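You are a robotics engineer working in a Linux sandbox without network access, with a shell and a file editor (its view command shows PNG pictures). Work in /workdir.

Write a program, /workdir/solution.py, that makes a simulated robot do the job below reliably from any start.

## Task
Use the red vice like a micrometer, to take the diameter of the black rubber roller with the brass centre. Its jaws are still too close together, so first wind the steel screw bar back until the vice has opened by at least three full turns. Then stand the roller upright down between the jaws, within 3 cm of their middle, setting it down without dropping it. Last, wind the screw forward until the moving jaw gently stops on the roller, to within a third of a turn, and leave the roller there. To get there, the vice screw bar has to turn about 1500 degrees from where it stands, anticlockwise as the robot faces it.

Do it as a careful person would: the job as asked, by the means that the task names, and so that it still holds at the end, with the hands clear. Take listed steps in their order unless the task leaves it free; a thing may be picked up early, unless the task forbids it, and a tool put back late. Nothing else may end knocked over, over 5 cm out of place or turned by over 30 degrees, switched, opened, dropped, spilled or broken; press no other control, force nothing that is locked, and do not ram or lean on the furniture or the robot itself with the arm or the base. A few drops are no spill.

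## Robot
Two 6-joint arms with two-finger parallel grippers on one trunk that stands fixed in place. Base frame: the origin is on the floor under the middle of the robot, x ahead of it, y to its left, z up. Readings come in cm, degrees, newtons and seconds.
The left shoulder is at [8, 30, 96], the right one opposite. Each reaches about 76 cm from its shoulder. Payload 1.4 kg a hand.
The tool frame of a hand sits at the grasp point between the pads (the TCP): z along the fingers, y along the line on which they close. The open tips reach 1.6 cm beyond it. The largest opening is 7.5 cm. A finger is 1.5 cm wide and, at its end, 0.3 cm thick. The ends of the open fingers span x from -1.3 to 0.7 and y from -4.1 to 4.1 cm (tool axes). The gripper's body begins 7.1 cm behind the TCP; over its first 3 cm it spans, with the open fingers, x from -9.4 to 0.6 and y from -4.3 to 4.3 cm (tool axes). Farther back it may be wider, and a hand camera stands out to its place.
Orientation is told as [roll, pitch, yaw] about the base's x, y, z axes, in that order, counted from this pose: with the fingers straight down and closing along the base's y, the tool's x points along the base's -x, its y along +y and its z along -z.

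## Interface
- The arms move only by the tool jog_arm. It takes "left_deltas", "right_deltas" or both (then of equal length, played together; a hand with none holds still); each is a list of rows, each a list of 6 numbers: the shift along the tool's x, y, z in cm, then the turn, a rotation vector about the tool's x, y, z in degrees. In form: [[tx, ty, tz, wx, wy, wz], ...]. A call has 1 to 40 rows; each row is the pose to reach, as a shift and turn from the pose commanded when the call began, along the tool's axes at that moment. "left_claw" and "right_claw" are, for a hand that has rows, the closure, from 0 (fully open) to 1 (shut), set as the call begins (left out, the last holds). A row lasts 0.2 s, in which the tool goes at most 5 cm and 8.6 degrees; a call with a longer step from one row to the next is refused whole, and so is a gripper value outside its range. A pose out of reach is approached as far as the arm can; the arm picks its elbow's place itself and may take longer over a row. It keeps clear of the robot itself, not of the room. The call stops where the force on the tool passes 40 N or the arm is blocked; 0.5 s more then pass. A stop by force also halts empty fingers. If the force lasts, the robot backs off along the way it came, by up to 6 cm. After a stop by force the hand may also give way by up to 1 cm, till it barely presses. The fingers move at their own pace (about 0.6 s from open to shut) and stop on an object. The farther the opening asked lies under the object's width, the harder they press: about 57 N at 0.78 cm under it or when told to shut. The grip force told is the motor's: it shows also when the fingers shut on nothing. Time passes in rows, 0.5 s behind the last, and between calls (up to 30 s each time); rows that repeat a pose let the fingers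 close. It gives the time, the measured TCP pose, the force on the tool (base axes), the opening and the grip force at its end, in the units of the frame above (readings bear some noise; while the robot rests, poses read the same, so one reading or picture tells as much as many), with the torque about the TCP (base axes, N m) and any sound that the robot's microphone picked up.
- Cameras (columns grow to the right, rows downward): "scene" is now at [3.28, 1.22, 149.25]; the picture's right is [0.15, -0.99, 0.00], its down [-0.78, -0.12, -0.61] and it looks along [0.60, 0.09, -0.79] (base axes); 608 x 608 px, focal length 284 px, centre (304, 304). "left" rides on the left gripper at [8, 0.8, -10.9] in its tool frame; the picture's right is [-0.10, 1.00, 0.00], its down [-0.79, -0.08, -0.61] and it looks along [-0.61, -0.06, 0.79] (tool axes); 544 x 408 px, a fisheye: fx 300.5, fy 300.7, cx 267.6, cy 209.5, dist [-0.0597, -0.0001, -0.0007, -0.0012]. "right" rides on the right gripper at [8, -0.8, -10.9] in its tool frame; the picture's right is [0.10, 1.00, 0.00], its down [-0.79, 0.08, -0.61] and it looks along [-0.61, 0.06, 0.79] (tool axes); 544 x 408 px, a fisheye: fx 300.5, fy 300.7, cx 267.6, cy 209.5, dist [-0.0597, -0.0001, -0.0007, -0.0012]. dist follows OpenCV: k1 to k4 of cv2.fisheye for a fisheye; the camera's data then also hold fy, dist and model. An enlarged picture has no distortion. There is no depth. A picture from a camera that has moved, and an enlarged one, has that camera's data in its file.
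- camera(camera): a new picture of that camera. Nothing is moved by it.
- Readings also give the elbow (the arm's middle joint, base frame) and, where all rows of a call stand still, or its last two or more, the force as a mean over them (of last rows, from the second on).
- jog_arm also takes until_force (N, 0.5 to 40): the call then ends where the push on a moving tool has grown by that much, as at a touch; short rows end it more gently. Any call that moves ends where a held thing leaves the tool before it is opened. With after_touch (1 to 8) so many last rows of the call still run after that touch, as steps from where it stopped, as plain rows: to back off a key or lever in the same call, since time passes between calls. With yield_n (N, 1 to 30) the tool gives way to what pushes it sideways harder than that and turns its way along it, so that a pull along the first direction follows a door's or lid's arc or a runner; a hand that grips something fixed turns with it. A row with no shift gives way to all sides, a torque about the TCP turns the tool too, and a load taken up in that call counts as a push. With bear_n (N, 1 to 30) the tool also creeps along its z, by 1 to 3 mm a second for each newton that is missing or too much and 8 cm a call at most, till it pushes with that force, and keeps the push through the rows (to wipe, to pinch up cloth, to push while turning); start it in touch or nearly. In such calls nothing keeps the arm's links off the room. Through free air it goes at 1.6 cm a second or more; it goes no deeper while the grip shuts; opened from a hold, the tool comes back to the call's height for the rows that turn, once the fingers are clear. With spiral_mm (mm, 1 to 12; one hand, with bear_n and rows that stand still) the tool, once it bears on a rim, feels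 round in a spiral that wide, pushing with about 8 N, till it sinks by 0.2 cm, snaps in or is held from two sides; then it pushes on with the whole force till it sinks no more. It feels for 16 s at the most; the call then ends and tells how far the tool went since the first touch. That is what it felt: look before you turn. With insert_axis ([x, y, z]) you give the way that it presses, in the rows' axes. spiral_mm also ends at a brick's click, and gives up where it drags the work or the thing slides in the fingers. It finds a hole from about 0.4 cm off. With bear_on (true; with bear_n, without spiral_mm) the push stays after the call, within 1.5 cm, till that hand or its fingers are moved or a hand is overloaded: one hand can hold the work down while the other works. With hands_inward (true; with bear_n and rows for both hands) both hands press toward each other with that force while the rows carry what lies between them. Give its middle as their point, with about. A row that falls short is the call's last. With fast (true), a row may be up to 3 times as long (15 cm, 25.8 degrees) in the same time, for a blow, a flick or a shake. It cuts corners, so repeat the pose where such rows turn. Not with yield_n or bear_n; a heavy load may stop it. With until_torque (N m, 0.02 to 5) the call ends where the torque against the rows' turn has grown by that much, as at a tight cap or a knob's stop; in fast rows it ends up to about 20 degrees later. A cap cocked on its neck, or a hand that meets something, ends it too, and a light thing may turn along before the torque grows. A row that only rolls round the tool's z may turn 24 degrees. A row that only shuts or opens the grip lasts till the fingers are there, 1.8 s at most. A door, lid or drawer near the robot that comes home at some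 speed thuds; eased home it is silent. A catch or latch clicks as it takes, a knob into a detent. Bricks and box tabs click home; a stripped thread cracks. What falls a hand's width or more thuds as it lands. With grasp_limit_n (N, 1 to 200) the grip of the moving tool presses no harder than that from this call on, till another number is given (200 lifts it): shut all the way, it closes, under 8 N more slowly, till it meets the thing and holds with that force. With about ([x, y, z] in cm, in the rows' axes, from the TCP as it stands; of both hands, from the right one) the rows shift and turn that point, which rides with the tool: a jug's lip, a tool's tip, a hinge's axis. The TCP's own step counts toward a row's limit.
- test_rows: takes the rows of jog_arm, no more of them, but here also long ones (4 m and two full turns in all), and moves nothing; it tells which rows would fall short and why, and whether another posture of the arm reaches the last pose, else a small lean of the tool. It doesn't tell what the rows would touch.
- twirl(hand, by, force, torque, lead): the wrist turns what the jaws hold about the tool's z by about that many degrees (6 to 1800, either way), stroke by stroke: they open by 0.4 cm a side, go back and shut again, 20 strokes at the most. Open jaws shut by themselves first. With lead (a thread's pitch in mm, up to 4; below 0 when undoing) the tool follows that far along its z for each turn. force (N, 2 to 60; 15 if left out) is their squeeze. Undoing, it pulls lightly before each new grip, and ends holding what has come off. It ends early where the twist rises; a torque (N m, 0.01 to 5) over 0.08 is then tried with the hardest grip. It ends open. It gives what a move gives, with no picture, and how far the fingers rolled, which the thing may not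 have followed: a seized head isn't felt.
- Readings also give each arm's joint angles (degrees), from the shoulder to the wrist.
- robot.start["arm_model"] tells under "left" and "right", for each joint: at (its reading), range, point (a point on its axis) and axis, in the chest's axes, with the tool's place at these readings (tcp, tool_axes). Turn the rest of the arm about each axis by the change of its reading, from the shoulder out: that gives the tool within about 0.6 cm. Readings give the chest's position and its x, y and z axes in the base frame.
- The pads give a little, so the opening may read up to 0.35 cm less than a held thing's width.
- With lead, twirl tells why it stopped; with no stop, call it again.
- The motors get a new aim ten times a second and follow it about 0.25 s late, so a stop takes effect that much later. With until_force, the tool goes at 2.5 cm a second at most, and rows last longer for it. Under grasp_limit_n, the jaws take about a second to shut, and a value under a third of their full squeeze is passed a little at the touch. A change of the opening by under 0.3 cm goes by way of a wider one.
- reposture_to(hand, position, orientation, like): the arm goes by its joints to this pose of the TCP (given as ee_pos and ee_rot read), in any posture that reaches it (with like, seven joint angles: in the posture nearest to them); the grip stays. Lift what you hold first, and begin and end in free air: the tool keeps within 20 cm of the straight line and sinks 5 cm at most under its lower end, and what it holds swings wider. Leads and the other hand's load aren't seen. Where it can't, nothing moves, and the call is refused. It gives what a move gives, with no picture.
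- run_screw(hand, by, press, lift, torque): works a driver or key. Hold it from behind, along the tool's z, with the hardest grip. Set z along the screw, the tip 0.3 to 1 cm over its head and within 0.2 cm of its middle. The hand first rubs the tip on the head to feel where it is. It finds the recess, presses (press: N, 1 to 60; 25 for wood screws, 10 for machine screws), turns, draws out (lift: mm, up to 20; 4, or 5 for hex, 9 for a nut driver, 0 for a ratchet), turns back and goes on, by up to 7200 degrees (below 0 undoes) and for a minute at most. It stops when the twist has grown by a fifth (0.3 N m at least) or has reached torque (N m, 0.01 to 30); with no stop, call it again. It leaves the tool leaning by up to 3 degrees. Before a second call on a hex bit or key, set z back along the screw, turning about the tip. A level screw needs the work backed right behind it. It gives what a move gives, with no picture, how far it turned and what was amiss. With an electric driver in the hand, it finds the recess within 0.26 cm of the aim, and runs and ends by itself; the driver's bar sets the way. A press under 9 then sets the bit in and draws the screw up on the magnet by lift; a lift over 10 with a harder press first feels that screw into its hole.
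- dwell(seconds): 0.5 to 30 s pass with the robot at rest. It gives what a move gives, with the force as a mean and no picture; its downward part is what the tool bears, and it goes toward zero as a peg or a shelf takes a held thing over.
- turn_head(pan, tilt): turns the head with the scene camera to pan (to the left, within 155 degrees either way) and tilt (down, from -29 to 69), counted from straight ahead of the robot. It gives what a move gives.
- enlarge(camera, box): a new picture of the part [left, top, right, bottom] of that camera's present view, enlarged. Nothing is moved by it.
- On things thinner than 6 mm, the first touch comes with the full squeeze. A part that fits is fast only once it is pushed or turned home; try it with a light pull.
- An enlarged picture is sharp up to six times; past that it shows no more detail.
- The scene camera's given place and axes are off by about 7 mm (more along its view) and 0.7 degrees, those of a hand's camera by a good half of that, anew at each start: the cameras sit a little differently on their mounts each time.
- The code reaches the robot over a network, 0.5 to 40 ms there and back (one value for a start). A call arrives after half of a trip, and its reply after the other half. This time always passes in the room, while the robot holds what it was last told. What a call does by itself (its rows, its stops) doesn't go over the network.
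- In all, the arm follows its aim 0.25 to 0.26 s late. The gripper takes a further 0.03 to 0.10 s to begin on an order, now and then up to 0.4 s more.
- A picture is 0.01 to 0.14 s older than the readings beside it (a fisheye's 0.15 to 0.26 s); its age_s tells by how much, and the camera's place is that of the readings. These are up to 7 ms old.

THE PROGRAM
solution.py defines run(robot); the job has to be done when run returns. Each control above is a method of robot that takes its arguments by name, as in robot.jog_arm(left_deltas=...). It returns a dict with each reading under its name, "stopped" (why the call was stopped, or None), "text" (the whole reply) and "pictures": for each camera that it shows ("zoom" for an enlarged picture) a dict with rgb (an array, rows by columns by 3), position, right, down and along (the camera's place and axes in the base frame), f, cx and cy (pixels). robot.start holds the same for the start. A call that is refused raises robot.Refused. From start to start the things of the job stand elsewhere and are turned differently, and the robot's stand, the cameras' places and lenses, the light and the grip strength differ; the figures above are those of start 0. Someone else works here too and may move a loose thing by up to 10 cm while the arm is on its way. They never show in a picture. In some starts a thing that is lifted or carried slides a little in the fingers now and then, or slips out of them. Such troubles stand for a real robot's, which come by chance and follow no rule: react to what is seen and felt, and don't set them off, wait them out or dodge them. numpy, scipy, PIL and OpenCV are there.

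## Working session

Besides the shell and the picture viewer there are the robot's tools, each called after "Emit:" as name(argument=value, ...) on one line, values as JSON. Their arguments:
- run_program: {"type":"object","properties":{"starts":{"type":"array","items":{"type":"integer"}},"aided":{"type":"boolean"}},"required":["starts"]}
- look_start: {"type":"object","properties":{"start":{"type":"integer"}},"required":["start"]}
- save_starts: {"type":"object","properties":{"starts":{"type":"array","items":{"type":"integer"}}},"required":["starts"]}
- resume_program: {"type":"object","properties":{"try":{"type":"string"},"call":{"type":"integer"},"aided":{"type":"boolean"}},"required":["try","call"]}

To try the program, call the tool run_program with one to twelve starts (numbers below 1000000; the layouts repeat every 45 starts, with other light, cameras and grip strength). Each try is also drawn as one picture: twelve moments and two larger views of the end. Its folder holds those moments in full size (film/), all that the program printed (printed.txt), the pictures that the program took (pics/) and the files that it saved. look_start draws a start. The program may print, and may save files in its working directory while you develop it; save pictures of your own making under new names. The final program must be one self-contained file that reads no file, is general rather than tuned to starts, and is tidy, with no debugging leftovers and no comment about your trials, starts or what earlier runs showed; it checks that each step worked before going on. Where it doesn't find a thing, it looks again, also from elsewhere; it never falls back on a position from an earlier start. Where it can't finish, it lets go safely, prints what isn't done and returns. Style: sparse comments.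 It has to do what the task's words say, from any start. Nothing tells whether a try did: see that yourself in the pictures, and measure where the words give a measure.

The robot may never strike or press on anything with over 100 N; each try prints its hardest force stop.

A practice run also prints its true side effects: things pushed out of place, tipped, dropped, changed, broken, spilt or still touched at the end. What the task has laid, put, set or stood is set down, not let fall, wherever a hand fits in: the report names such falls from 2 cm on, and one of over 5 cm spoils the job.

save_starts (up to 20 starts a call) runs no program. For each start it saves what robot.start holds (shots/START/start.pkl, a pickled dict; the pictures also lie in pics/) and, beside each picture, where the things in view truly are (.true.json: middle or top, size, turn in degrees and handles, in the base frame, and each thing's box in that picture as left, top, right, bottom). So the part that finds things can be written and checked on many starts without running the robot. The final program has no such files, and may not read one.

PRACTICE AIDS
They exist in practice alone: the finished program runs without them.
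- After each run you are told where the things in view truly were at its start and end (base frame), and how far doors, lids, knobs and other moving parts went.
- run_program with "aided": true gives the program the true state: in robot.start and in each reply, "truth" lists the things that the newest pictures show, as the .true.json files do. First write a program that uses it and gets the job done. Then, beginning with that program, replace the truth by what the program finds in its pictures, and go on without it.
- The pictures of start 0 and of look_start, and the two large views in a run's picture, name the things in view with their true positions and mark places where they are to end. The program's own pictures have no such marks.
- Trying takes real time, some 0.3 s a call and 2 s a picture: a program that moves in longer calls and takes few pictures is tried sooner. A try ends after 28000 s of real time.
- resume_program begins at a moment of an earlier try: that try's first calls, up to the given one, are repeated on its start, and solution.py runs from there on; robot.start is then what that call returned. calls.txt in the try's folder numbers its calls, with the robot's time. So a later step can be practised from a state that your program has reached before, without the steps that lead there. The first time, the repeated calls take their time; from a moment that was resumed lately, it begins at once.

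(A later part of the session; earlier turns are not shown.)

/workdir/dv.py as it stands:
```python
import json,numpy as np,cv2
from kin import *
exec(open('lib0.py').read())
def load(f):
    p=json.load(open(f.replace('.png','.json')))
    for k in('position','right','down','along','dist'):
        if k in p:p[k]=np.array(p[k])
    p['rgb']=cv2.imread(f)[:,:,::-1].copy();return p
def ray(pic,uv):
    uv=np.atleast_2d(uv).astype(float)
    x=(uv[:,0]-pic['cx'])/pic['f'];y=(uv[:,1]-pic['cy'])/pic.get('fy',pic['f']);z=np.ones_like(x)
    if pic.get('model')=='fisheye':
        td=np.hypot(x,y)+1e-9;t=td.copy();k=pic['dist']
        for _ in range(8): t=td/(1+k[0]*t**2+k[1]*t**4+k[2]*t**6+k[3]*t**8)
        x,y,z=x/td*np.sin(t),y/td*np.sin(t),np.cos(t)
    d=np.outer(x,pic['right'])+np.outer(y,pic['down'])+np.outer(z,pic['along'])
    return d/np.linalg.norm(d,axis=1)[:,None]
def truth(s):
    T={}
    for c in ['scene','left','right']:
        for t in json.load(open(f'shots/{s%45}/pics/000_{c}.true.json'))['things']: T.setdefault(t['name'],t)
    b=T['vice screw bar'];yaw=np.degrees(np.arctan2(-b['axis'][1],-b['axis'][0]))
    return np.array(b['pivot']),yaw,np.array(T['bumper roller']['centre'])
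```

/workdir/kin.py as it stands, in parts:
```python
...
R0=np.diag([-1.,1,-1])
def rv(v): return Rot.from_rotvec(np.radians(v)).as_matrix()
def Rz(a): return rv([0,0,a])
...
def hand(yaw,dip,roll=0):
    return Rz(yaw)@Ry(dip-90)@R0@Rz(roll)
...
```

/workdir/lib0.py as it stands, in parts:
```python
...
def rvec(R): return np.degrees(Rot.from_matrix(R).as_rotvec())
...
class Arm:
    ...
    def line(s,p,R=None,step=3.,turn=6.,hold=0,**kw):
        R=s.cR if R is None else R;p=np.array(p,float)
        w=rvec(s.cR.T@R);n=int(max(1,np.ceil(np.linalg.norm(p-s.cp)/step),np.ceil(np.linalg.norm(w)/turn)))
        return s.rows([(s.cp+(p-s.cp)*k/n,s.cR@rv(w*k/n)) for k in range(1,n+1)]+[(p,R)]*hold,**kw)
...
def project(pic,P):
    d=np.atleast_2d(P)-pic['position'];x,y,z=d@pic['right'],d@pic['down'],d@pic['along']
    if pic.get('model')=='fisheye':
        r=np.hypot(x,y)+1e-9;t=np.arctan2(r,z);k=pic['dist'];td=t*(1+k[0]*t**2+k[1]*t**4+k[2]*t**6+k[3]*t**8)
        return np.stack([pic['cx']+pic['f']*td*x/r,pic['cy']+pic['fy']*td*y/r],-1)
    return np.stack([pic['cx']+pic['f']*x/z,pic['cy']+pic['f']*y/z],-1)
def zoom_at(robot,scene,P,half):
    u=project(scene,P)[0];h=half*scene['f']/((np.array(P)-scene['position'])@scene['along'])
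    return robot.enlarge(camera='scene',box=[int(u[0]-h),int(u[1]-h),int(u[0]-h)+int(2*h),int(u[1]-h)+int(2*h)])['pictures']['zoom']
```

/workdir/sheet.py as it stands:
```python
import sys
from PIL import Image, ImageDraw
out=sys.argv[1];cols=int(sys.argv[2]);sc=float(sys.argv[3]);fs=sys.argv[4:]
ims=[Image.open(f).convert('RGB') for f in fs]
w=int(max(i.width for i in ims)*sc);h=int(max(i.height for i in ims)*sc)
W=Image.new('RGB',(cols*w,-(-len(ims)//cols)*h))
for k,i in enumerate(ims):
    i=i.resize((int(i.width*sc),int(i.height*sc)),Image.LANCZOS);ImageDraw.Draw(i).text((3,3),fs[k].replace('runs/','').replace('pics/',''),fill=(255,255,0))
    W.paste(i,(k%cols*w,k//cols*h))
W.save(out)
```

View /workdir/v/a.png

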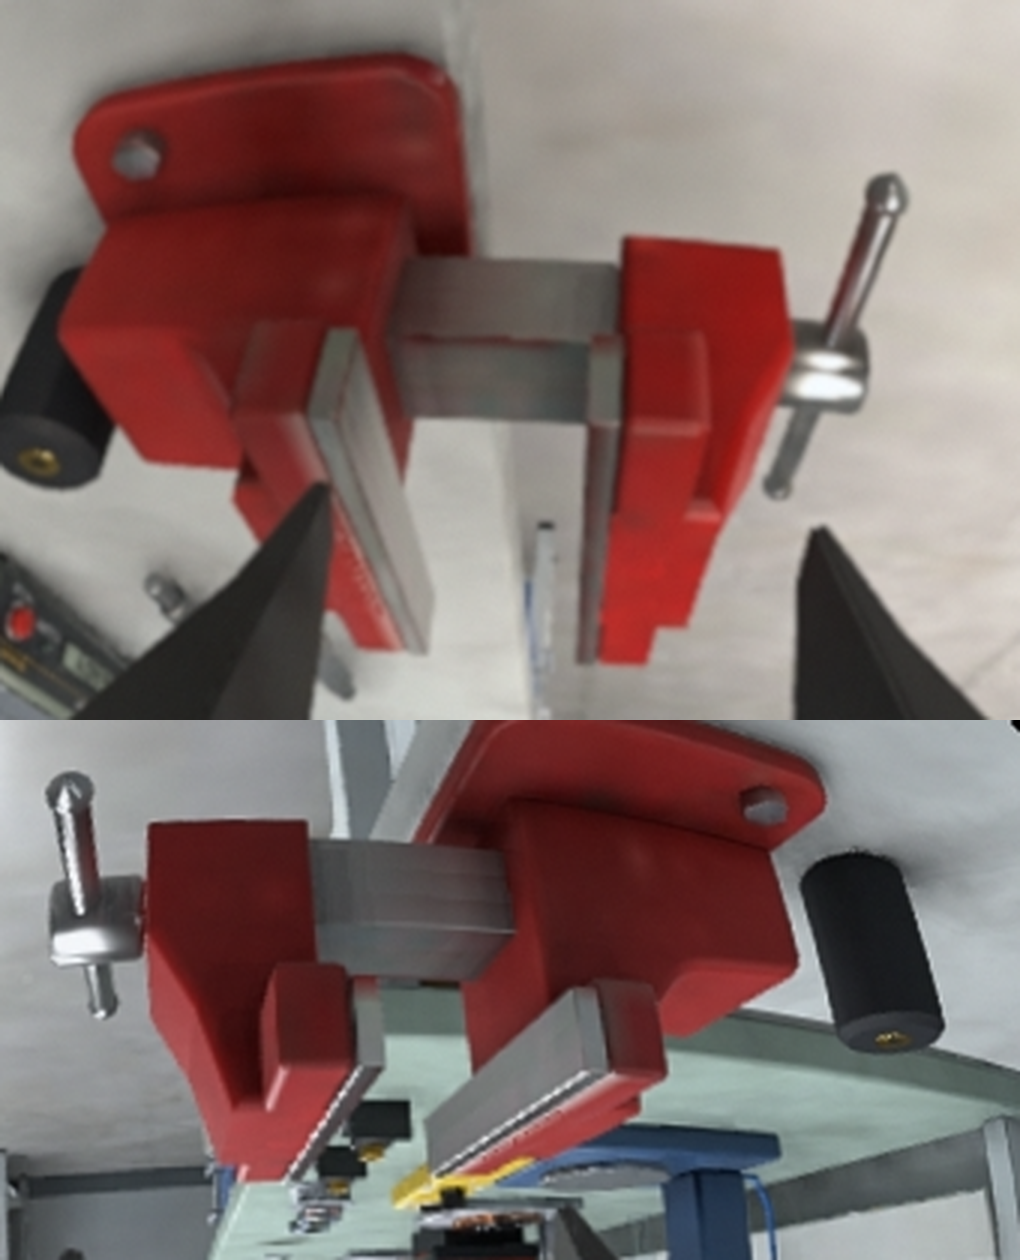

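```bash
cd /workdir; cat > vfit.py <<'E'
from dv import *
from scipy.ndimage import map_coordinates
D0=dict(pt=.7,ph=7.0,pw0=5.0,top=7.3,jt=2.4,jh=7.0,jw0=5.0,bh=3.75,ff=.9,ft=3.6,fk=4.6,anv=3.8,fb=9.6,
        b0=-1.2,b1=11.5,bw=8.0,br=2.,bt=-3.6,mb=.7,mf=5.5,mt=3.2,knee=1.7,m0=-2.6,mh=3.7,sh=2.,st=1.9,sb=-1.9,bl=8.7,bR=1.4,bar=7.6,barL=8.2)
def prism(profile,axis,lo,hi):
    P=np.array(profile,float)
    return np.vstack([np.insert(P,axis,lo,axis=1),np.insert(P,axis,hi,axis=1)])
def box(u0,u1,hv,w0,w1): return prism([(u0,w0),(u1,w0),(u1,w1),(u0,w1)],1,-hv,hv)
def disc(r,n=12,c=(0,0)):
    t=np.arange(n)*2*np.pi/n;return np.stack([c[0]+r*np.cos(t),c[1]+r*np.sin(t)],1)
def model(d,g):
    class P:pass
    p=P();p.__dict__=d
    t=np.radians([0,30,60,90]);base=[]
    for k,(cu,cv) in enumerate([(p.b1-p.br,p.bw-p.br),(p.b0+p.br,p.bw-p.br),(p.b0+p.br,p.br-p.bw),(p.b1-p.br,p.br-p.bw)]):
        base+=[(cu+p.br*np.cos(a+k*np.pi/2),cv+p.br*np.sin(a+k*np.pi/2)) for a in t]
    return [(1,prism(base,2,-4.6,p.bt)),(1,box(p.ff,p.fb,p.bh,p.bt,p.anv)),
        (1,prism([(p.ff,p.anv),(p.fk,p.anv),(p.ft,p.top),(p.ff,p.top)],1,-p.bh,p.bh)),
        (1,box(p.pt,p.jt,p.jh,p.jw0,p.top)),(0,box(0,p.pt,p.ph,p.pw0,p.top+.02)),
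        (1,box(-g-p.jt,-g-p.pt,p.jh,p.jw0,p.top)),(0,box(-g-p.pt,-g,p.ph,p.pw0,p.top+.02)),
        (1,prism([(-g-p.mf,p.m0),(-g-p.mb,p.m0),(-g-p.mb,p.top),(-g-p.mt,p.top),(-g-p.mf,p.knee)],1,-p.mh,p.mh)),
        (0,box(-g-p.mb,p.ff,p.sh,p.sb,p.st)),(0,prism(disc(p.bR),0,-g-p.bl,-g-p.mf)),
        (0,prism(disc(.45,6,(-g-p.bar,0)),1,-p.barL,p.barL))]
def planes(V):
    n=len(V)//2;c=V.mean(0);e=V[n]-V[0]
    N=np.vstack([np.cross(np.roll(V[:n],-1,0)-V[:n],e),-e,e]);Q=np.vstack([V[:n],V[0],V[n]])
    N/=np.linalg.norm(N,axis=1)[:,None];N*=np.sign(((Q-c)*N).sum(1))[:,None]
    return N,(N*Q).sum(1)
def cast(parts,o,D):
    best=np.full(len(D),np.inf);lab=np.zeros(len(D),int)
    for c,V in parts:
        N,d=planes(V);den=D@N.T;den[np.abs(den)<1e-9]=1e-9;t=(d-N@o)/den
        t0=np.where(den<0,t,-np.inf).max(1);t1=np.where(den>0,t,np.inf).min(1)
        h=(t0<t1)&(t0>0)&(t0<best);best[h]=t0[h];lab[h]=c
    return best,lab
def samples(parts,sp=.5):
    S=[];off=0
    for c,V in parts:
        n=len(V)//2
        for i in range(n):
            for a,b in((i,(i+1)%n),(n+i,n+(i+1)%n),(i,n+i)):
                m=max(1,int(np.linalg.norm(V[a]-V[b])/sp))
                S+=[(off+a,off+b,(k+.5)/m) for k in range(m)]
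        off+=2*n
    S=np.array(S);return S[:,0].astype(int),S[:,1].astype(int),S[:,2:]
def pts(parts,S):
    V=np.vstack([v for _,v in parts]);return V[S[0]]*(1-S[2])+V[S[1]]*S[2]
def outline(parts,pic,R,t):
    S=samples(parts);V=np.vstack([v for _,v in parts]);P=pts(parts,S);E=V[S[1]]-V[S[0]]
    o=R.T@(pic['position']-t);D=P-o;dist=np.linalg.norm(D,axis=1);n=np.cross(E,D);n/=np.linalg.norm(n,axis=1)[:,None]+1e-9
    un=lambda X:X/np.linalg.norm(X,axis=1)[:,None]
    vis=np.maximum(cast(parts,o,un(D+n*.01))[0],cast(parts,o,un(D-n*.01))[0])>dist-.15
    l=[cast(parts,o,un(D+n*s))[1] for s in(.01,-.01,.25,-.25)]
    k=vis&(l[0]!=l[1])&(l[0]==l[2])&(l[1]==l[3])
    n=n*np.where(l[0]==1,-1,1)[:,None]
    S=tuple(s[k] for s in S);P=P[k];n=n[k];E=un(E[k])
    uv=project(pic,P@R.T+t);tg=project(pic,(P+E*.05)@R.T+t)-uv;nn=np.stack([-tg[:,1],tg[:,0]],1);nn=un(nn)
    nn*=np.sign(((project(pic,(P+n*.05)@R.T+t)-uv)*nn).sum(1))[:,None]
    return S,uv,nn
def maps(pic):
    if 'chroma' not in pic:
        I=cv2.GaussianBlur(pic['rgb'].astype(np.float32),(0,0),.8);c=I[...,0]-np.maximum(I[...,1],I[...,2])
        pic['chroma']=c;pic['red']=c/(I[...,0]+15)
    return pic['chroma'],pic['red']
def search(pic,uv,nn,L):
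    c,red=maps(pic);s=np.arange(-L-3,L+3.01,.5);X=uv[:,None]+nn[:,None]*s[None,:,None]-.5
    C=map_coordinates(c,[X[...,1],X[...,0]],order=1,cval=np.nan);Q=map_coordinates(red,[X[...,1],X[...,0]],order=1,cval=np.nan)
    g=C[:,5:-7]-C[:,7:-5];ok=(Q[:,:-12]>.33)&(Q[:,12:]<.3);s=s[6:-6]
    g=np.nan_to_num(g);pk=(g>=np.roll(g,1,1))&(g>=np.roll(g,-1,1))&(g>4)&ok;pk[:,[0,-1]]=False
    sc=np.where(pk,np.sqrt(np.abs(g))*np.exp(-(s/L)**2),0);i=sc.argmax(1);r=np.arange(len(i));f=sc[r,i]>0
    i=np.clip(i,1,len(s)-2);a,b,cc=g[r,i-1],g[r,i],g[r,i+1]
    return s[i]+.5*np.clip(.5*(a-cc)/np.minimum(a-2*b+cc,-1e-6),-1,1),f
def draw(pic,parts,R,t,sc=1):
    I=cv2.resize(pic['rgb'][:,:,::-1],None,fx=sc,fy=sc,interpolation=cv2.INTER_CUBIC)
    S=samples(parts,.2);P=pts(parts,S);o=R.T@(pic['position']-t);D=P-o;d=np.linalg.norm(D,axis=1)
    v=cast(parts,o,D/d[:,None])[0]>d-.1
    for u in project(pic,P[v]@R.T+t)*sc: cv2.circle(I,(int(u[0]),int(u[1])),0,(0,255,0),-1)
    return I
def bundle(views,d,free,Ls,sig_t=3,sig_r=5):
    for L in Ls:
        nf=len(free);rowsJ=[];rowsr=[];st=[]
        for k,v in enumerate(views):
            pic,R,t,g=v['pic'],v['R'],v['t'],v['g'];parts=model(d,g)
            ppc=pic['f']/np.linalg.norm(t-pic['position']);Lp=max(2.5,L*ppc)
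            S,uv,nn=outline(parts,pic,R,t);r,f=search(pic,uv,nn,int(Lp+.5));P=pts(parts,S)
            J=np.zeros((len(r),nf+6*len(views)))
            for i,n in enumerate(free):
                J[:,i]=((project(pic,pts(model({**d,n:d[n]+.01},g),S)@R.T+t)-uv)*nn).sum(1)/.01
            for i in range(3):
                e=np.eye(3)[i]*.01
                J[:,nf+6*k+i]=((project(pic,P@R.T+t+e)-uv)*nn).sum(1)/.01
                J[:,nf+6*k+3+i]=((project(pic,P@(rv(e)@R).T+t)-uv)*nn).sum(1)/.01
            rowsJ.append(J[f]/Lp);rowsr.append(r[f]/Lp);st.append((int(f.sum()),len(f),round(float(np.median(np.abs(r[f]))),2)))
        J=np.vstack(rowsJ);r=np.concatenate(rowsr);x=np.zeros(J.shape[1])
        reg=np.r_[np.full(nf,2.),np.tile([.2]*3+[.1]*3,len(views))]
        for it in range(6):
            w=1/(1+((r-J@x)/.25)**2);x=np.linalg.solve((J.T*w)@J+np.diag(reg),(J.T*w)@r)
        for i,n in enumerate(free):d[n]+=x[i]
        for k,v in enumerate(views):
            v['t']=v['t']+x[nf+6*k:nf+6*k+3];v['R']=rv(x[nf+6*k+3:nf+6*k+6])@v['R']
    return st
E
cat > t4.py <<'E'
from vfit import *
import glob,pickle
fs=[('runs/006_start0/pics/003_zoom.png',0)]+[(f,int(f.split('start')[1].split('/')[0])) for f in sorted(glob.glob('runs/007*/pics/*zoom.png'))+sorted(glob.glob('runs/007*/pics/01*[ht].png'))+sorted(glob.glob('runs/007*/pics/01*left.png'))]
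fs=list(dict.fromkeys(fs))+[(f'runs/006_start0/pics/{k}_right.png',0) for k in('016','018','020')]
views=[]
for f,s in fs:
    c,yaw,_=truth(s);R=Rz(yaw);views.append(dict(f=f,pic=load(f),R=R,t=c+R@[10.3,0,0],g=4.8,R0=R,t0=c+R@[10.3,0,0]))
d=dict(D0)
print(bundle(views,d,[],[2.5,2.5,2,2,1.5,1.5,1,1,.7,.7,.5]))
free=[k for k in d if k not in('bar','barL','bl')]
print(bundle(views,d,free,[1,1,.7,.7,.5,.5,.4,.3,.3,.2,.2,.2]))
print({k:round(float(v),2) for k,v in d.items()})
for v in views: print(v['f'],v['R0'].T@(v['t']-v['t0']),rvec(v['R0'].T@v['R']))
pickle.dump((views,d),open('v/ba.pkl','wb'))
W=np.zeros((608+816,608*3,3),np.uint8)
for i,k in enumerate((0,1,3)):v=views[k];W[:608,i*608:i*608+608]=draw(v['pic'],model(d,4.8),v['R'],v['t'])
for i,k in enumerate((5,7,9,10)):
    v=views[k];I=draw(v['pic'],model(d,4.8),v['R'],v['t'],2);W[608+i//2*408:608+i//2*408+408,i%2*912:i%2*912+912]=I[40:448,100:1012]
cv2.imwrite('v/a.png',W)
E
time python3 t4.py
```

```text
[(228, 292, 1.25), (276, 331, 0.98), (238, 294, 1.27), (240, 301, 1.26), (222, 314, 0.64), (269, 351, 0.44), (233, 300, 0.45), (214, 298, 0.48), (227, 313, 0.49), (254, 327, 0.57), (133, 180, 0.29), (191, 207, 0.97), (163, 222, 0.66)]
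[(242, 269, 0.37), (243, 274, 0.32), (234, 268, 0.36), (241, 275, 0.37), (251, 296, 0.38), (261, 295, 0.37), (254, 271, 0.22), (245, 276, 0.2), (255, 299, 0.33), (263, 296, 0.29), (135, 153, 0.18), (193, 211, 0.43), (157, 215, 0.19)]
{'pt': 0.79, 'ph': 6.78, 'pw0': 5.04, 'top': 7.33, 'jt': 2.35, 'jh': 6.78, 'jw0': 4.77, 'bh': 3.79, 'ff': 0.89, 'ft': 3.46, 'fk': 4.35, 'anv': 1.79, 'fb': 10.85, 'b0': -0.87, 'b1': 11.55, 'bw': 8.14, 'br': 1.79, 'bt': -3.58, 'mb': 0.86, 'mf': 5.4, 'mt': 3.06, 'knee': 1.94, 'm0': -1.69, 'mh': 3.46, 'sh': 2.09, 'st': 1.15, 'sb': -1.96, 'bl': 8.7, 'bR': 1.41, 'bar': 7.6, 'barL': 8.2}
runs/006_start0/pics/003_zoom.png [-2.73  1.84  2.38] [ 0.43 -0.13 -0.53]
runs/007_start14/pics/007_zoom.png [-1.71  1.29  1.57] [ 1.03  0.7  -0.43]
runs/007_start24/pics/007_zoom.png [-2.04  1.23  2.31] [-0.18 -0.11 -0.  ]
runs/007_start5/pics/007_zoom.png [-0.87  0.89  2.86] [ 0.31 -0.61 -0.22]
runs/007_start14/pics/010_right.png [-0.58 -0.24  2.  ] [ 3.34  0.1  -1.01]
runs/007_start14/pics/013_right.png [-0.08 -0.68  2.25] [ 3.25 -0.04 -0.86]
runs/007_start24/pics/011_left.png [ 0.54  2.3  -1.53] [ 3.52 -0.71 -1.66]
runs/007_start24/pics/013_left.png [ 0.35  2.18 -1.5 ] [ 2.74 -0.37 -2.25]
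runs/007_start5/pics/010_left.png [0.58 0.64 0.97] [ 0.24 -1.15  2.42]
runs/007_start5/pics/012_left.png [0.85 1.52 0.92] [ 0.66 -1.22  1.39]
runs/006_start0/pics/016_right.png [-0.49  1.18  1.19] [-0.42 -0.34  2.79]
runs/006_start0/pics/018_right.png [-0.54  0.92  1.73] [-1.28 -2.81  2.69]
runs/006_start0/pics/020_right.png [-0.54  1.24  1.18] [0.3  0.03 2.92]
real	0m11.459s
user	0m13.340s
sys	0m0.247s
```

View /workdir/v/a.png

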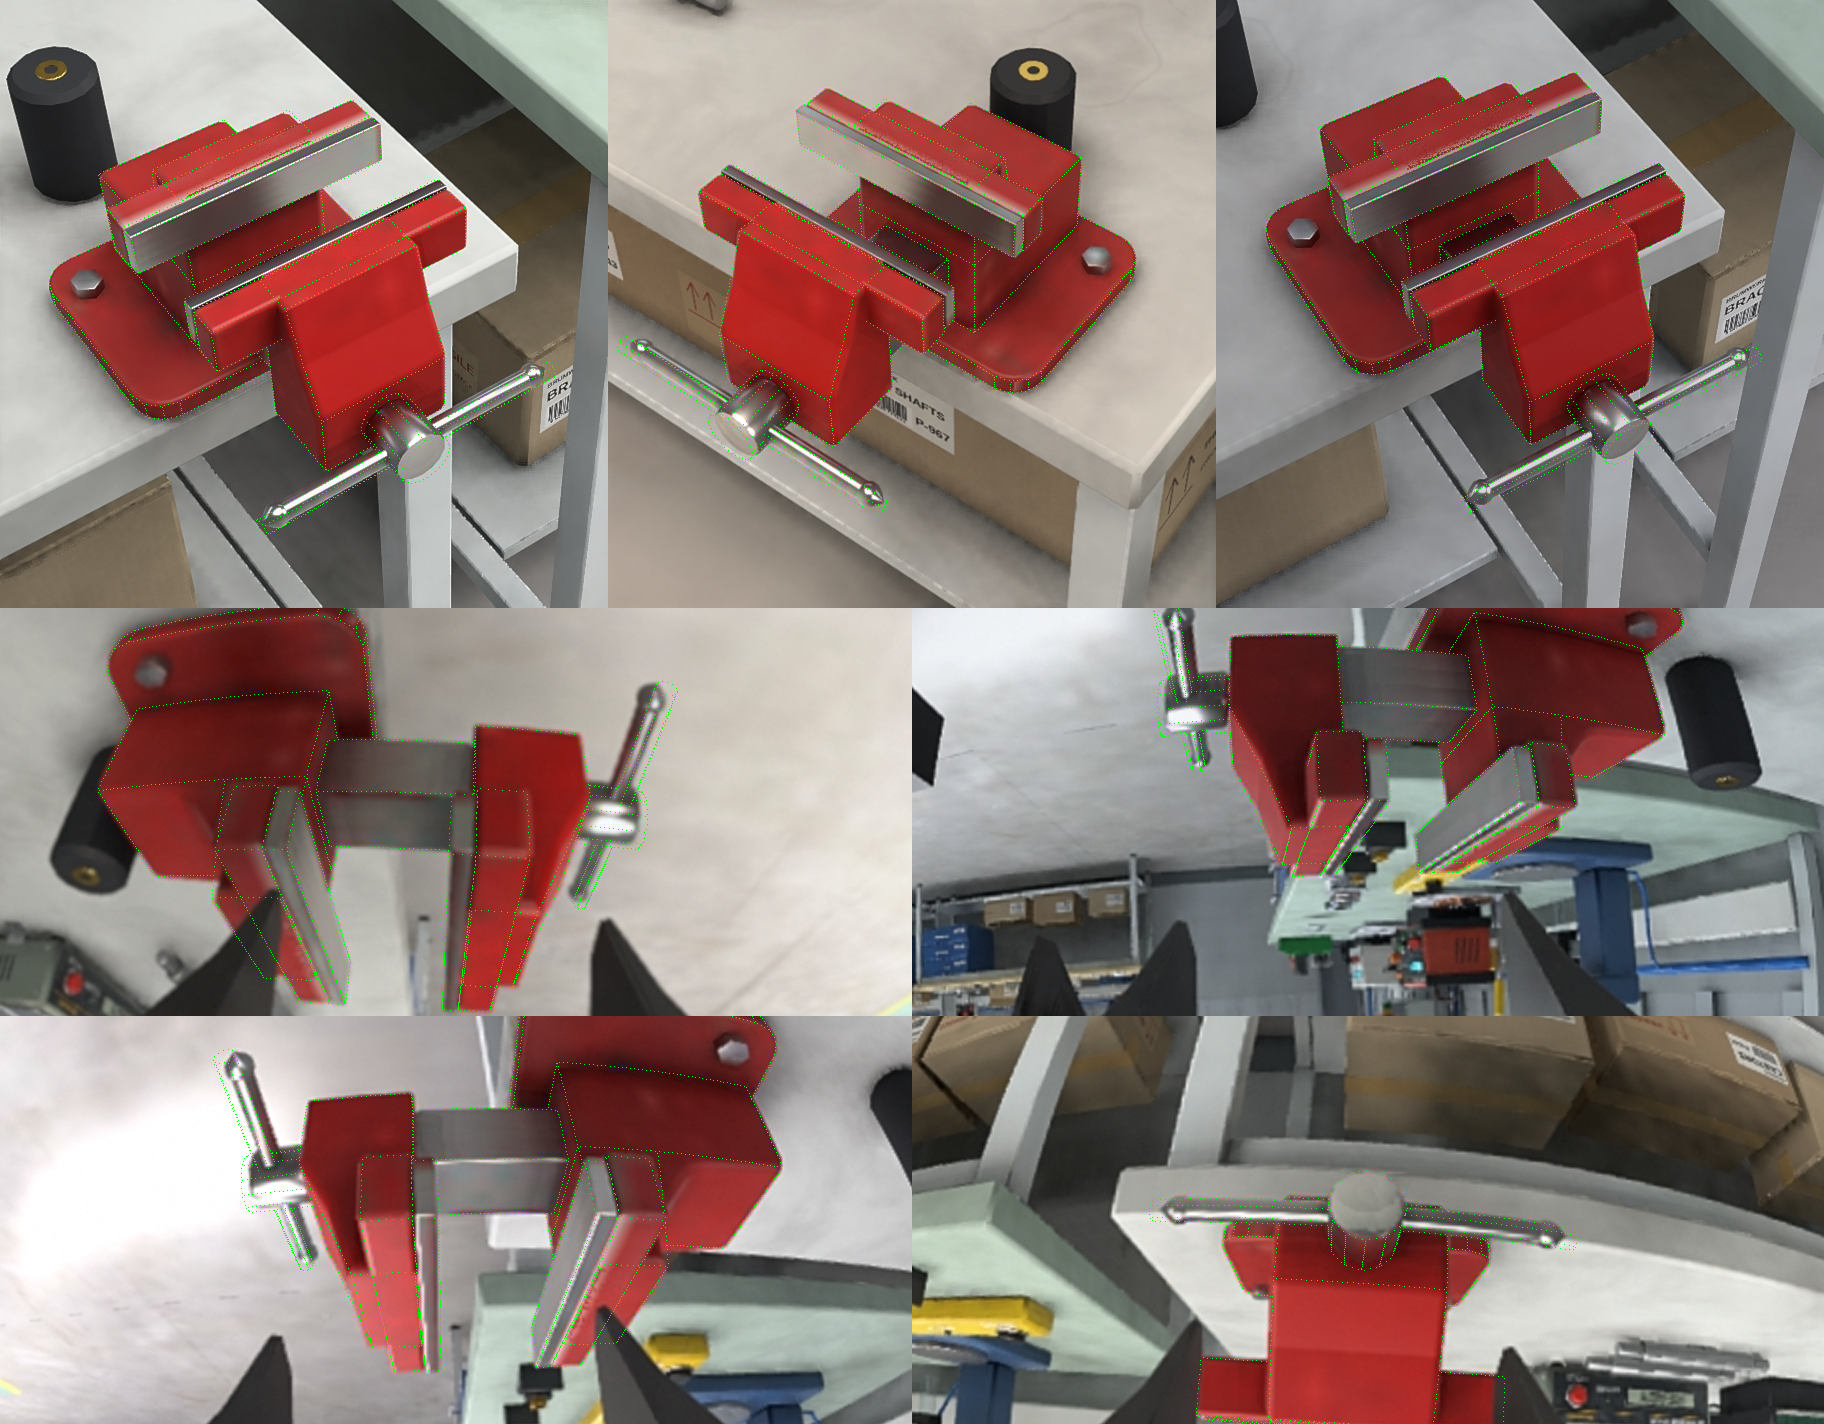

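```bash
cd /workdir; cat > m3.py <<'E'
def run(robot):
    T={t['name']:t for t in robot.start['truth']}
    b=T['vice screw bar'];c=np.array(b['centre']);a=-np.array(b['axis']);a/=np.linalg.norm(a)
    L,Rr=Arm(robot,'left'),Arm(robot,'right')
    for A,s in ((L,1),(Rr,-1)):
        A.line(A.p+[0,0,9])
        A.line([24,42*s,104],hand(34*s,60))
    sc=robot.camera(camera='scene')['pictures']['scene']
    zoom_at(robot,sc,c+a*9,17)
    zoom_at(robot,sc,c+a*30,28)
E
cat kin.py lib0.py m3.py > solution.py; python3 - <<'E'
import pickle
for s in range(45):
    d=pickle.load(open(f'/workdir/shots/{s}/start.pkl','rb'))
    for h,y in(('left',30),('right',-30)):
        p=d[h+'_ee_pos']
        if abs(p[0]-39.7)+abs(p[1]-y)+abs(p[2]-88.5)>2: print(s,h,p,d[h+'_ee_rot'])
E
```

```text
4 left [30.29, 29.78, 89.18] [-0.4, 0.6, -0.5]
6 right [30.47, -30.02, 88.39] [-0.4, 0.2, 0.4]
17 right [30.56, -29.9, 88.43] [0.3, 0.0, 0.3]
18 right [30.67, -30.02, 88.43] [-0.3, -0.2, 0.4]
24 right [18.94, -62.37, 88.67] [-0.8, 0.4, 0.0]
30 right [30.52, -30.01, 88.4] [-0.5, 0.1, 0.5]
34 right [19.26, -62.23, 88.65] [-0.6, 0.2, -0.3]
40 right [18.97, -62.31, 88.69] [-0.6, 0.1, -0.1]
43 left [30.74, 30.23, 88.51] [0.4, -0.4, -0.1]
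```

Emit:
run_program(starts=[4,6,10,15,21,34,37,33], aided=true)

```text
start 4: the program ran to its end; ended at 7 s after 7 calls; force stops 0; side effects: none; picture: runs/008_start4/film.png
truly, at the start (base frame, cm): vice screw bar middle [41.5, 14.6, 89.6], turned to 2880.0 degrees (shut 0.0, open 200.0); bumper roller middle [61.1, 38.2, 88.9], turned 115.0 degrees; vice jaw middle [46.8, 19.9, 92.0], slid to 4.8 (shut 0.0, open 8.0); drive shaft middle [34.8, 62.9, 86.2], turned -44.0 degrees; drive shaft middle [40.4, 68.8, 86.2], turned -41.0 degrees
truly, at the end (base frame, cm): vice screw bar middle [41.5, 14.6, 89.6], turned to 2880.0 degrees (shut 0.0, open 200.0); bumper roller middle [61.1, 38.2, 88.9], turned 115.0 degrees; vice jaw middle [46.8, 19.9, 92.0], slid to 4.8 (shut 0.0, open 8.0); drive shaft middle [34.8, 62.9, 86.2], turned -44.0 degrees; drive shaft middle [40.4, 68.8, 86.2], turned -41.0 degrees; demagnetiser hold button middle [54.0, 68.2, 89.3], slid to -0.0 (shut 0.0, open 0.4)
truly, parts that move: vice screw bar turns from 0 (shut) to 200 (open) degrees: 2880 at the start, 2880 to 2880 on the way, 2880 at the end; vice jaw slides from 0 (shut) to 80 (open) mm: 48 at the start, 48 to 48 on the way, 48 at the end; demagnetiser hold button slides from 0 (shut) to 4 (open) mm: -0 at the start, -0 to -0 on the way, -0 at the end

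start 6: the program ran to its end; ended at 7 s after 7 calls; force stops 0; side effects: none; picture: runs/008_start6/film.png
truly, at the start (base frame, cm): vice screw bar middle [39.7, -24.0, 89.6], turned to 2880.0 degrees (shut 0.0, open 200.0); bumper roller middle [77.8, -20.3, 88.9], turned -161.0 degrees; vice jaw middle [47.2, -24.0, 92.0], slid to 4.8 (shut 0.0, open 8.0); belt pulley middle [61.0, 58.8, 86.3], turned -93.0 degrees; drive shaft middle [74.1, 14.9, 86.2], turned -89.0 degrees; runout gauge zero button middle [80.4, 38.7, 95.0], slid to -0.0 (shut 0.0, open 0.4)
truly, at the end (base frame, cm): vice screw bar middle [39.7, -24.0, 89.6], turned to 2880.0 degrees (shut 0.0, open 200.0); bumper roller middle [77.8, -20.3, 88.9], turned -161.0 degrees; vice jaw middle [47.2, -24.0, 92.0], slid to 4.8 (shut 0.0, open 8.0); belt pulley middle [61.0, 58.8, 86.3], turned -93.0 degrees
truly, parts that move: vice screw bar turns from 0 (shut) to 200 (open) degrees: 2880 at the start, 2880 to 2880 on the way, 2880 at the end; vice jaw slides from 0 (shut) to 80 (open) mm: 48 at the start, 48 to 48 on the way, 48 at the end; runout gauge zero button slides from 0 (shut) to 4 (open) mm: -0 at the start, -0 to -0 on the way, -0 at the end

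start 10: the program ran to its end; ended at 7 s after 7 calls; force stops 0; side effects: none; picture: runs/008_start10/film.png
truly, at the start (base frame, cm): vice screw bar middle [55.6, -6.6, 89.6], turned to 2880.0 degrees (shut 0.0, open 200.0); bumper roller middle [70.2, 17.5, 88.9], turned -154.0 degrees; vice jaw middle [60.9, -1.3, 92.0], slid to 4.8 (shut 0.0, open 8.0); drive shaft middle [46.7, 34.1, 86.2], turned -44.0 degrees; drive shaft middle [52.3, 40.0, 86.2], turned -41.0 degrees; demagnetiser hold button middle [68.2, 47.0, 89.3], slid to -0.0 (shut 0.0, open 0.4)
truly, at the end (base frame, cm): vice screw bar middle [55.6, -6.6, 89.6], turned to 2880.0 degrees (shut 0.0, open 200.0); bumper roller middle [70.2, 17.5, 88.9], turned -154.0 degrees; vice jaw middle [60.9, -1.3, 92.0], slid to 4.8 (shut 0.0, open 8.0); drive shaft middle [46.7, 34.1, 86.2], turned -44.0 degrees; belt pulley middle [12.2, 67.1, 86.3], turned -48.0 degrees; drive shaft middle [52.3, 40.0, 86.2], turned -41.0 degrees
truly, parts that move: vice screw bar turns from 0 (shut) to 200 (open) degrees: 2880 at the start, 2880 to 2880 on the way, 2880 at the end; vice jaw slides from 0 (shut) to 80 (open) mm: 48 at the start, 48 to 48 on the way, 48 at the end; demagnetiser hold button slides from 0 (shut) to 4 (open) mm: -0 at the start, -0 to -0 on the way, -0 at the end; runout gauge power switch turns from 0 (shut) to 90 (open) degrees: 90 at the start, 90 to 90 on the way, 90 at the end

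start 15: the program ran to its end; ended at 7 s after 7 calls; force stops 0; side effects: none; picture: runs/008_start15/film.png
truly, at the start (base frame, cm): vice screw bar middle [50.0, 0.9, 89.6], turned to 2880.0 degrees (shut 0.0, open 200.0); bumper roller middle [76.7, -21.5, 88.9], turned 31.0 degrees; vice jaw middle [55.3, -4.4, 92.0], slid to 4.8 (shut 0.0, open 8.0); bushed bracket middle [31.3, -45.0, 86.7], turned -131.0 degrees; pressed-in bush middle [31.1, -45.3, 87.7], slid to 0.0 (shut 0.0, open 1.0); air press left button middle [48.2, -48.2, 88.6], slid to -0.0 (shut 0.0, open 0.4); bushed bracket middle [20.0, -56.3, 86.7], turned -129.0 degrees; pressed-in bush middle [19.8, -56.6, 87.7], slid to 0.0 (shut 0.0, open 1.0); air press pressure dial middle [26.9, -67.9, 89.1], turned to 0.0 degrees (shut 0.0, open 120.0)
truly, at the end (base frame, cm): vice screw bar middle [50.0, 0.9, 89.6], turned to 2880.0 degrees (shut 0.0, open 200.0); bumper roller middle [76.7, -21.5, 88.9], turned 31.0 degrees; vice jaw middle [55.3, -4.4, 92.0], slid to 4.8 (shut 0.0, open 8.0); pressed-in bush middle [31.1, -45.3, 87.7], slid to 0.0 (shut 0.0, open 1.0); bushed bracket middle [31.3, -45.0, 86.7], turned -131.0 degrees; pressed-in bush middle [19.8, -56.6, 87.7], slid to 0.0 (shut 0.0, open 1.0); bushed bracket middle [20.0, -56.3, 86.7], turned -129.0 degrees; air press left button middle [48.2, -48.2, 88.6], slid to -0.0 (shut 0.0, open 0.4); air press pressure dial middle [26.9, -67.9, 89.1], turned to 0.0 degrees (shut 0.0, open 120.0); pressed-in bearing middle [9.2, -68.6, 87.6], slid to 0.0 (shut 0.0, open 0.8); idler pulley middle [9.2, -68.6, 86.3], turned -135.0 degrees; air press right button middle [19.9, -76.5, 88.6], slid to -0.0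 (shut 0.0, open 0.4)
truly, parts that move: vice screw bar turns from 0 (shut) to 200 (open) degrees: 2880 at the start, 2880 to 2880 on the way, 2880 at the end; vice jaw slides from 0 (shut) to 80 (open) mm: 48 at the start, 48 to 48 on the way, 48 at the end; pressed-in bush slides from 0 (shut) to 10 (open) mm: 0 at the start, 0 to 0 on the way, 0 at the end; air press left button slides from 0 (shut) to 4 (open) mm: -0 at the start, -0 to -0 on the way, -0 at the end; air press pressure dial turns from 0 (shut) to 120 (open) degrees: 0 at the start, 0 to 0 on the way, 0 at the end; air press ram slides from 0 (shut) to 87 (open) mm: -0 at the start, -0 to -0 on the way, -0 at the end; pressed-in bearing slides from 0 (shut) to 8 (open) mm: 0 at the start, 0 to 0 on the way, 0 at the end; air press right button slides from 0 (shut) to 4 (open) mm: -0 at the start, -0 to -0 on the way, -0 at the end

start 21: the program ran to its end; ended at 7 s after 7 calls; force stops 0; side effects: none; picture: runs/008_start21/film.png
truly, at the start (base frame, cm): vice screw bar middle [50.0, 0.9, 89.6], turned to 2880.0 degrees (shut 0.0, open 200.0); bumper roller middle [76.7, -19.6, 88.9], turned -116.0 degrees; vice jaw middle [55.3, -4.4, 92.0], slid to 4.8 (shut 0.0, open 8.0); bushed bracket middle [31.3, -45.0, 86.7], turned -131.0 degrees; pressed-in bush middle [31.1, -45.3, 87.7], slid to 0.0 (shut 0.0, open 1.0); air press left button middle [48.2, -48.2, 88.6], slid to -0.0 (shut 0.0, open 0.4)
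truly, at the end (base frame, cm): vice screw bar middle [50.0, 0.9, 89.6], turned to 2880.0 degrees (shut 0.0, open 200.0); bumper roller middle [76.7, -19.6, 88.9], turned -116.0 degrees; vice jaw middle [55.3, -4.4, 92.0], slid to 4.8 (shut 0.0, open 8.0); pressed-in bush middle [31.1, -45.3, 87.7], slid to 0.0 (shut 0.0, open 1.0); bushed bracket middle [31.3, -45.0, 86.7], turned -131.0 degrees; pressed-in bush middle [19.8, -56.6, 87.7], slid to 0.0 (shut 0.0, open 1.0); bushed bracket middle [20.0, -56.3, 86.7], turned -129.0 degrees; air press pressure dial middle [26.9, -67.9, 89.1], turned to 0.0 degrees (shut 0.0, open 120.0); air press left button middle [48.2, -48.2, 88.6], slid to -0.0 (shut 0.0, open 0.4); pressed-in bearing middle [9.2, -68.6, 87.6], slid to 0.0 (shut 0.0, open 0.8); idler pulley middle [9.2, -68.6, 86.3], turned -135.0 degrees; air press right button middle [19.9, -76.5, 88.6], slid to -0.0 (shut 0.0, open 0.4)
truly, parts that move: vice screw bar turns from 0 (shut) to 200 (open) degrees: 2880 at the start, 2880 to 2880 on the way, 2880 at the end; vice jaw slides from 0 (shut) to 80 (open) mm: 48 at the start, 48 to 48 on the way, 48 at the end; pressed-in bush slides from 0 (shut) to 10 (open) mm: 0 at the start, 0 to 0 on the way, 0 at the end; air press left button slides from 0 (shut) to 4 (open) mm: -0 at the start, -0 to -0 on the way, -0 at the end; air press pressure dial turns from 0 (shut) to 120 (open) degrees: 0 at the start, 0 to 0 on the way, 0 at the end; pressed-in bearing slides from 0 (shut) to 8 (open) mm: 0 at the start, 0 to 0 on the way, 0 at the end; air press right button slides from 0 (shut) to 4 (open) mm: -0 at the start, -0 to -0 on the way, -0 at the end

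start 34: the program ran to its end; ended at 7 s after 7 calls; force stops 0; side effects: none; picture: runs/008_start34/film.png
truly, at the start (base frame, cm): vice screw bar middle [39.7, -29.0, 89.6], turned to 2880.0 degrees (shut 0.0, open 200.0); bumper roller middle [70.0, -24.9, 88.9], turned 101.0 degrees; vice jaw middle [47.2, -29.0, 92.0], slid to 4.8 (shut 0.0, open 8.0); belt pulley middle [61.0, 53.8, 86.3], turned -93.0 degrees; drive shaft middle [62.1, 5.8, 86.2], turned -89.0 degrees; drive shaft middle [70.2, 6.0, 86.2], turned -86.0 degrees; bushed bracket middle [59.0, -74.7, 86.7], turned -86.0 degrees; runout gauge zero button middle [80.4, 33.7, 95.0], slid to -0.0 (shut 0.0, open 0.4); belt pulley middle [60.8, 65.9, 86.3], turned -87.0 degrees; runout gauge power switch middle [79.9, 49.3, 95.0], turned to 90.0 degrees (shut 0.0, open 90.0)
truly, at the end (base frame, cm): vice screw bar middle [39.7, -29.0, 89.6], turned to 2880.0 degrees (shut 0.0, open 200.0); bumper roller middle [70.0, -24.9, 88.9], turned 101.0 degrees; vice jaw middle [47.2, -29.0, 92.0], slid to 4.8 (shut 0.0, open 8.0); belt pulley middle [61.0, 53.8, 86.3], turned -93.0 degrees
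truly, parts that move: vice screw bar turns from 0 (shut) to 200 (open) degrees: 2880 at the start, 2880 to 2880 on the way, 2880 at the end; vice jaw slides from 0 (shut) to 80 (open) mm: 48 at the start, 48 to 48 on the way, 48 at the end; runout gauge zero button slides from 0 (shut) to 4 (open) mm: -0 at the start, -0 to -0 on the way, -0 at the end; runout gauge power switch turns from 0 (shut) to 90 (open) degrees: 90 at the start, 90 to 90 on the way, 90 at the end

start 37: the program ran to its end; ended at 7 s after 7 calls; force stops 0; side effects: none; picture: runs/008_start37/film.png
truly, at the start (base frame, cm): vice screw bar middle [55.6, 7.6, 89.6], turned to 2880.0 degrees (shut 0.0, open 200.0); bumper roller middle [71.6, 33.0, 88.9], turned -67.0 degrees; vice jaw middle [60.9, 12.8, 92.0], slid to 4.8 (shut 0.0, open 8.0); drive shaft middle [47.0, 47.9, 86.2], turned -44.0 degrees; drive shaft middle [52.6, 53.7, 86.2], turned -41.0 degrees; demagnetiser hold button middle [68.2, 61.1, 89.3], slid to -0.0 (shut 0.0, open 0.4)
truly, at the end (base frame, cm): vice screw bar middle [55.6, 7.6, 89.6], turned to 2880.0 degrees (shut 0.0, open 200.0); bumper roller middle [71.6, 33.0, 88.9], turned -67.0 degrees; vice jaw middle [60.9, 12.8, 92.0], slid to 4.8 (shut 0.0, open 8.0); drive shaft middle [47.0, 47.9, 86.2], turned -44.0 degrees; drive shaft middle [52.6, 53.7, 86.2], turned -41.0 degrees
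truly, parts that move: vice screw bar turns from 0 (shut) to 200 (open) degrees: 2880 at the start, 2880 to 2880 on the way, 2880 at the end; vice jaw slides from 0 (shut) to 80 (open) mm: 48 at the start, 48 to 48 on the way, 48 at the end; demagnetiser hold button slides from 0 (shut) to 4 (open) mm: -0 at the start, -0 to -0 on the way, -0 at the end; runout gauge zero button slides from 0 (shut) to 4 (open) mm: -0 at the start, -0 to -0 on the way, -0 at the end

start 33: the program ran to its end; ended at 7 s after 7 calls; force stops 0; side effects: none; picture: runs/008_start33/film.png
truly, at the start (base frame, cm): vice screw bar middle [48.6, 0.5, 89.6], turned to 2880.0 degrees (shut 0.0, open 200.0); bumper roller middle [75.2, 31.7, 88.9], turned -130.0 degrees; vice jaw middle [53.9, 5.8, 92.0], slid to 4.8 (shut 0.0, open 8.0); drive shaft middle [42.1, 49.0, 86.2], turned -44.0 degrees; drive shaft middle [47.7, 54.9, 86.2], turned -41.0 degrees; demagnetiser hold button middle [61.1, 54.0, 89.3], slid to -0.0 (shut 0.0, open 0.4); runout gauge zero button middle [33.0, 73.6, 95.0], slid to -0.0 (shut 0.0, open 0.4)
truly, at the end (base frame, cm): vice screw bar middle [48.6, 0.5, 89.6], turned to 2880.0 degrees (shut 0.0, open 200.0); bumper roller middle [75.2, 31.7, 88.9], turned -130.0 degrees; vice jaw middle [53.9, 5.8, 92.0], slid to 4.8 (shut 0.0, open 8.0); drive shaft middle [42.1, 49.0, 86.2], turned -44.0 degrees; drive shaft middle [47.7, 54.9, 86.2], turned -41.0 degrees; demagnetiser hold button middle [61.1, 54.0, 89.3], slid to -0.0 (shut 0.0, open 0.4)
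truly, parts that move: vice screw bar turns from 0 (shut) to 200 (open) degrees: 2880 at the start, 2880 to 2880 on the way, 2880 at the end; vice jaw slides from 0 (shut) to 80 (open) mm: 48 at the start, 48 to 48 on the way, 48 at the end; demagnetiser hold button slides from 0 (shut) to 4 (open) mm: -0 at the start, -0 to -0 on the way, -0 at the end; runout gauge zero button slides from 0 (shut) to 4 (open) mm: -0 at the start, -0 to -0 on the way, -0 at the end
```

```bash
cd /workdir; cat > t5.py <<'E'
from vfit import *
import glob,pickle
views,d=pickle.load(open('v/ba.pkl','rb'))
k=1.04
d={n:v*k for n,v in d.items()};d['bar']=7.45;d['barL']=8.1;d['bl']=8.8
for v in views: v['t']=v['pic']['position']+(v['t']-v['pic']['position'])*k
new=[]
for dd in sorted(glob.glob('runs/008*')):
    f=sorted(glob.glob(dd+'/pics/*zoom.png'))[0];s=int(dd.split('start')[1]);c,yaw,_=truth(s);R=Rz(yaw)
    new.append(dict(f=f,pic=load(f),R=R,t=c+R@[10.3,0,0],g=4.8,R0=R,t0=c+R@[10.3,0,0]))
bundle(new,d,[],[2.5,2.5,2,2,1.5,1.5,1,1,.7,.7,.5,.3])
views+=new
free=[k for k in d if k not in('bar','barL','bl','ph')]
print(bundle(views,d,free,[.5,.4,.3,.3,.2,.2,.2,.2]))
print({k:round(float(v),2) for k,v in d.items()})
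al=[];of=[]
for v in views:
    e=v['t']-v['t0'];D=v['t0']-v['pic']['position']
    print(v['f'],v['R0'].T@e,rvec(v['R0'].T@v['R']),round(e@D/(D@D),3))
    if 'zoom' in v['f']: al.append(e@D/(D@D));of.append(v['R0'].T@e)
print(np.mean(al),np.std(al),np.mean(of,0),np.std(of,0))
pickle.dump((views,d),open('v/ba2.pkl','wb'))
E
python3 t5.py; python3 sheet.py v/a.png 4 0.7 $(for d in runs/008*; do ls $d/pics/*zoom.png | tail -1; done)
```

```text
[(249, 275, 0.3), (247, 279, 0.34), (238, 274, 0.29), (250, 280, 0.29), (259, 306, 0.34), (271, 304, 0.42), (262, 279, 0.26), (251, 283, 0.27), (267, 306, 0.33), (278, 305, 0.31), (140, 173, 0.24), (197, 215, 0.3), (173, 231, 0.24), (230, 278, 0.32), (251, 278, 0.34), (237, 277, 0.28), (232, 279, 0.24), (248, 279, 0.3), (232, 277, 0.19), (221, 266, 0.38), (228, 273, 0.27)]
{'pt': 0.93, 'ph': 7.05, 'pw0': 5.51, 'top': 7.77, 'jt': 2.54, 'jh': 7.07, 'jw0': 5.09, 'bh': 3.93, 'ff': 1.03, 'ft': 3.68, 'fk': 4.32, 'anv': 2.08, 'fb': 11.3, 'b0': -0.8, 'b1': 12.0, 'bw': 8.43, 'br': 1.79, 'bt': -3.42, 'mb': 0.97, 'mf': 5.68, 'mt': 3.24, 'knee': 2.17, 'm0': -1.66, 'mh': 3.58, 'sh': 2.15, 'st': 1.35, 'sb': -1.88, 'bl': 8.8, 'bR': 1.47, 'bar': 7.45, 'barL': 8.1}
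runs/006_start0/pics/003_zoom.png [-0.84  0.84 -0.03] [ 0.51 -0.03 -0.39] -0.009
runs/007_start14/pics/007_zoom.png [-0.2   2.67 -0.89] [ 0.86  0.81 -0.55] 0.021
runs/007_start24/pics/007_zoom.png [-0.24  0.31 -0.08] [-0.1  -0.03  0.15] -0.002
runs/007_start5/pics/007_zoom.png [0.71 0.02 0.51] [ 0.45 -0.48 -0.12] 0.0
runs/007_start14/pics/010_right.png [-0.33  0.43  1.11] [ 3.01  0.3  -1.02] -0.022
runs/007_start14/pics/013_right.png [0.01 0.14 1.51] [ 2.69  0.24 -0.88] -0.027
runs/007_start24/pics/011_left.png [ 0.88  1.33 -2.25] [ 3.55 -0.56 -1.56] 0.001
runs/007_start24/pics/013_left.png [ 0.58  1.25 -2.21] [ 2.81 -0.2  -2.17] -0.001
runs/007_start5/pics/010_left.png [ 0.86 -0.02  0.04] [ 0.59 -0.94  2.44] 0.009
runs/007_start5/pics/012_left.png [0.97 0.74 0.12] [ 1.21 -0.92  1.33] -0.016
runs/006_start0/pics/016_right.png [0.35 1.23 0.65] [-0.39  0.26  2.93] 0.005
runs/006_start0/pics/018_right.png [0.74 0.99 1.62] [-1.31 -1.78  2.6 ] 0.024
runs/006_start0/pics/020_right.png [0.53 1.34 0.49] [0.25 0.25 2.83] 0.009
runs/008_start10/pics/007_zoom.png [ 0.63 -0.46 -1.32] [ 0.56  0.25 -0.  ] 0.017
runs/008_start15/pics/007_zoom.png [-0.08  0.22 -0.56] [-0.29  0.03  0.46] 0.006
runs/008_start21/pics/007_zoom.png [ 0.11  0.38 -0.76] [ 0.06  0.37 -0.26] 0.009
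runs/008_start33/pics/007_zoom.png [ 1.02  0.31 -0.95] [0.23 0.33 0.94] 0.014
runs/008_start34/pics/007_zoom.png [-0.97  0.89 -0.77] [0.04 0.62 0.91] -0.004
runs/008_start37/pics/007_zoom.png [ 0.22 -0.33  0.07] [ 0.15 -0.08  0.21] 0.002
runs/008_start4/pics/007_zoom.png [0.58 0.39 0.15] [-0.03 -0.12 -0.27] 0.002
runs/008_start6/pics/007_zoom.png [ 0.32  0.09 -0.43] [ 0.22  0.03 -0.39] 0.006
0.005184941051238499 0.008495390412004434 [ 0.11  0.44 -0.42] [0.58 0.77 0.52]
```

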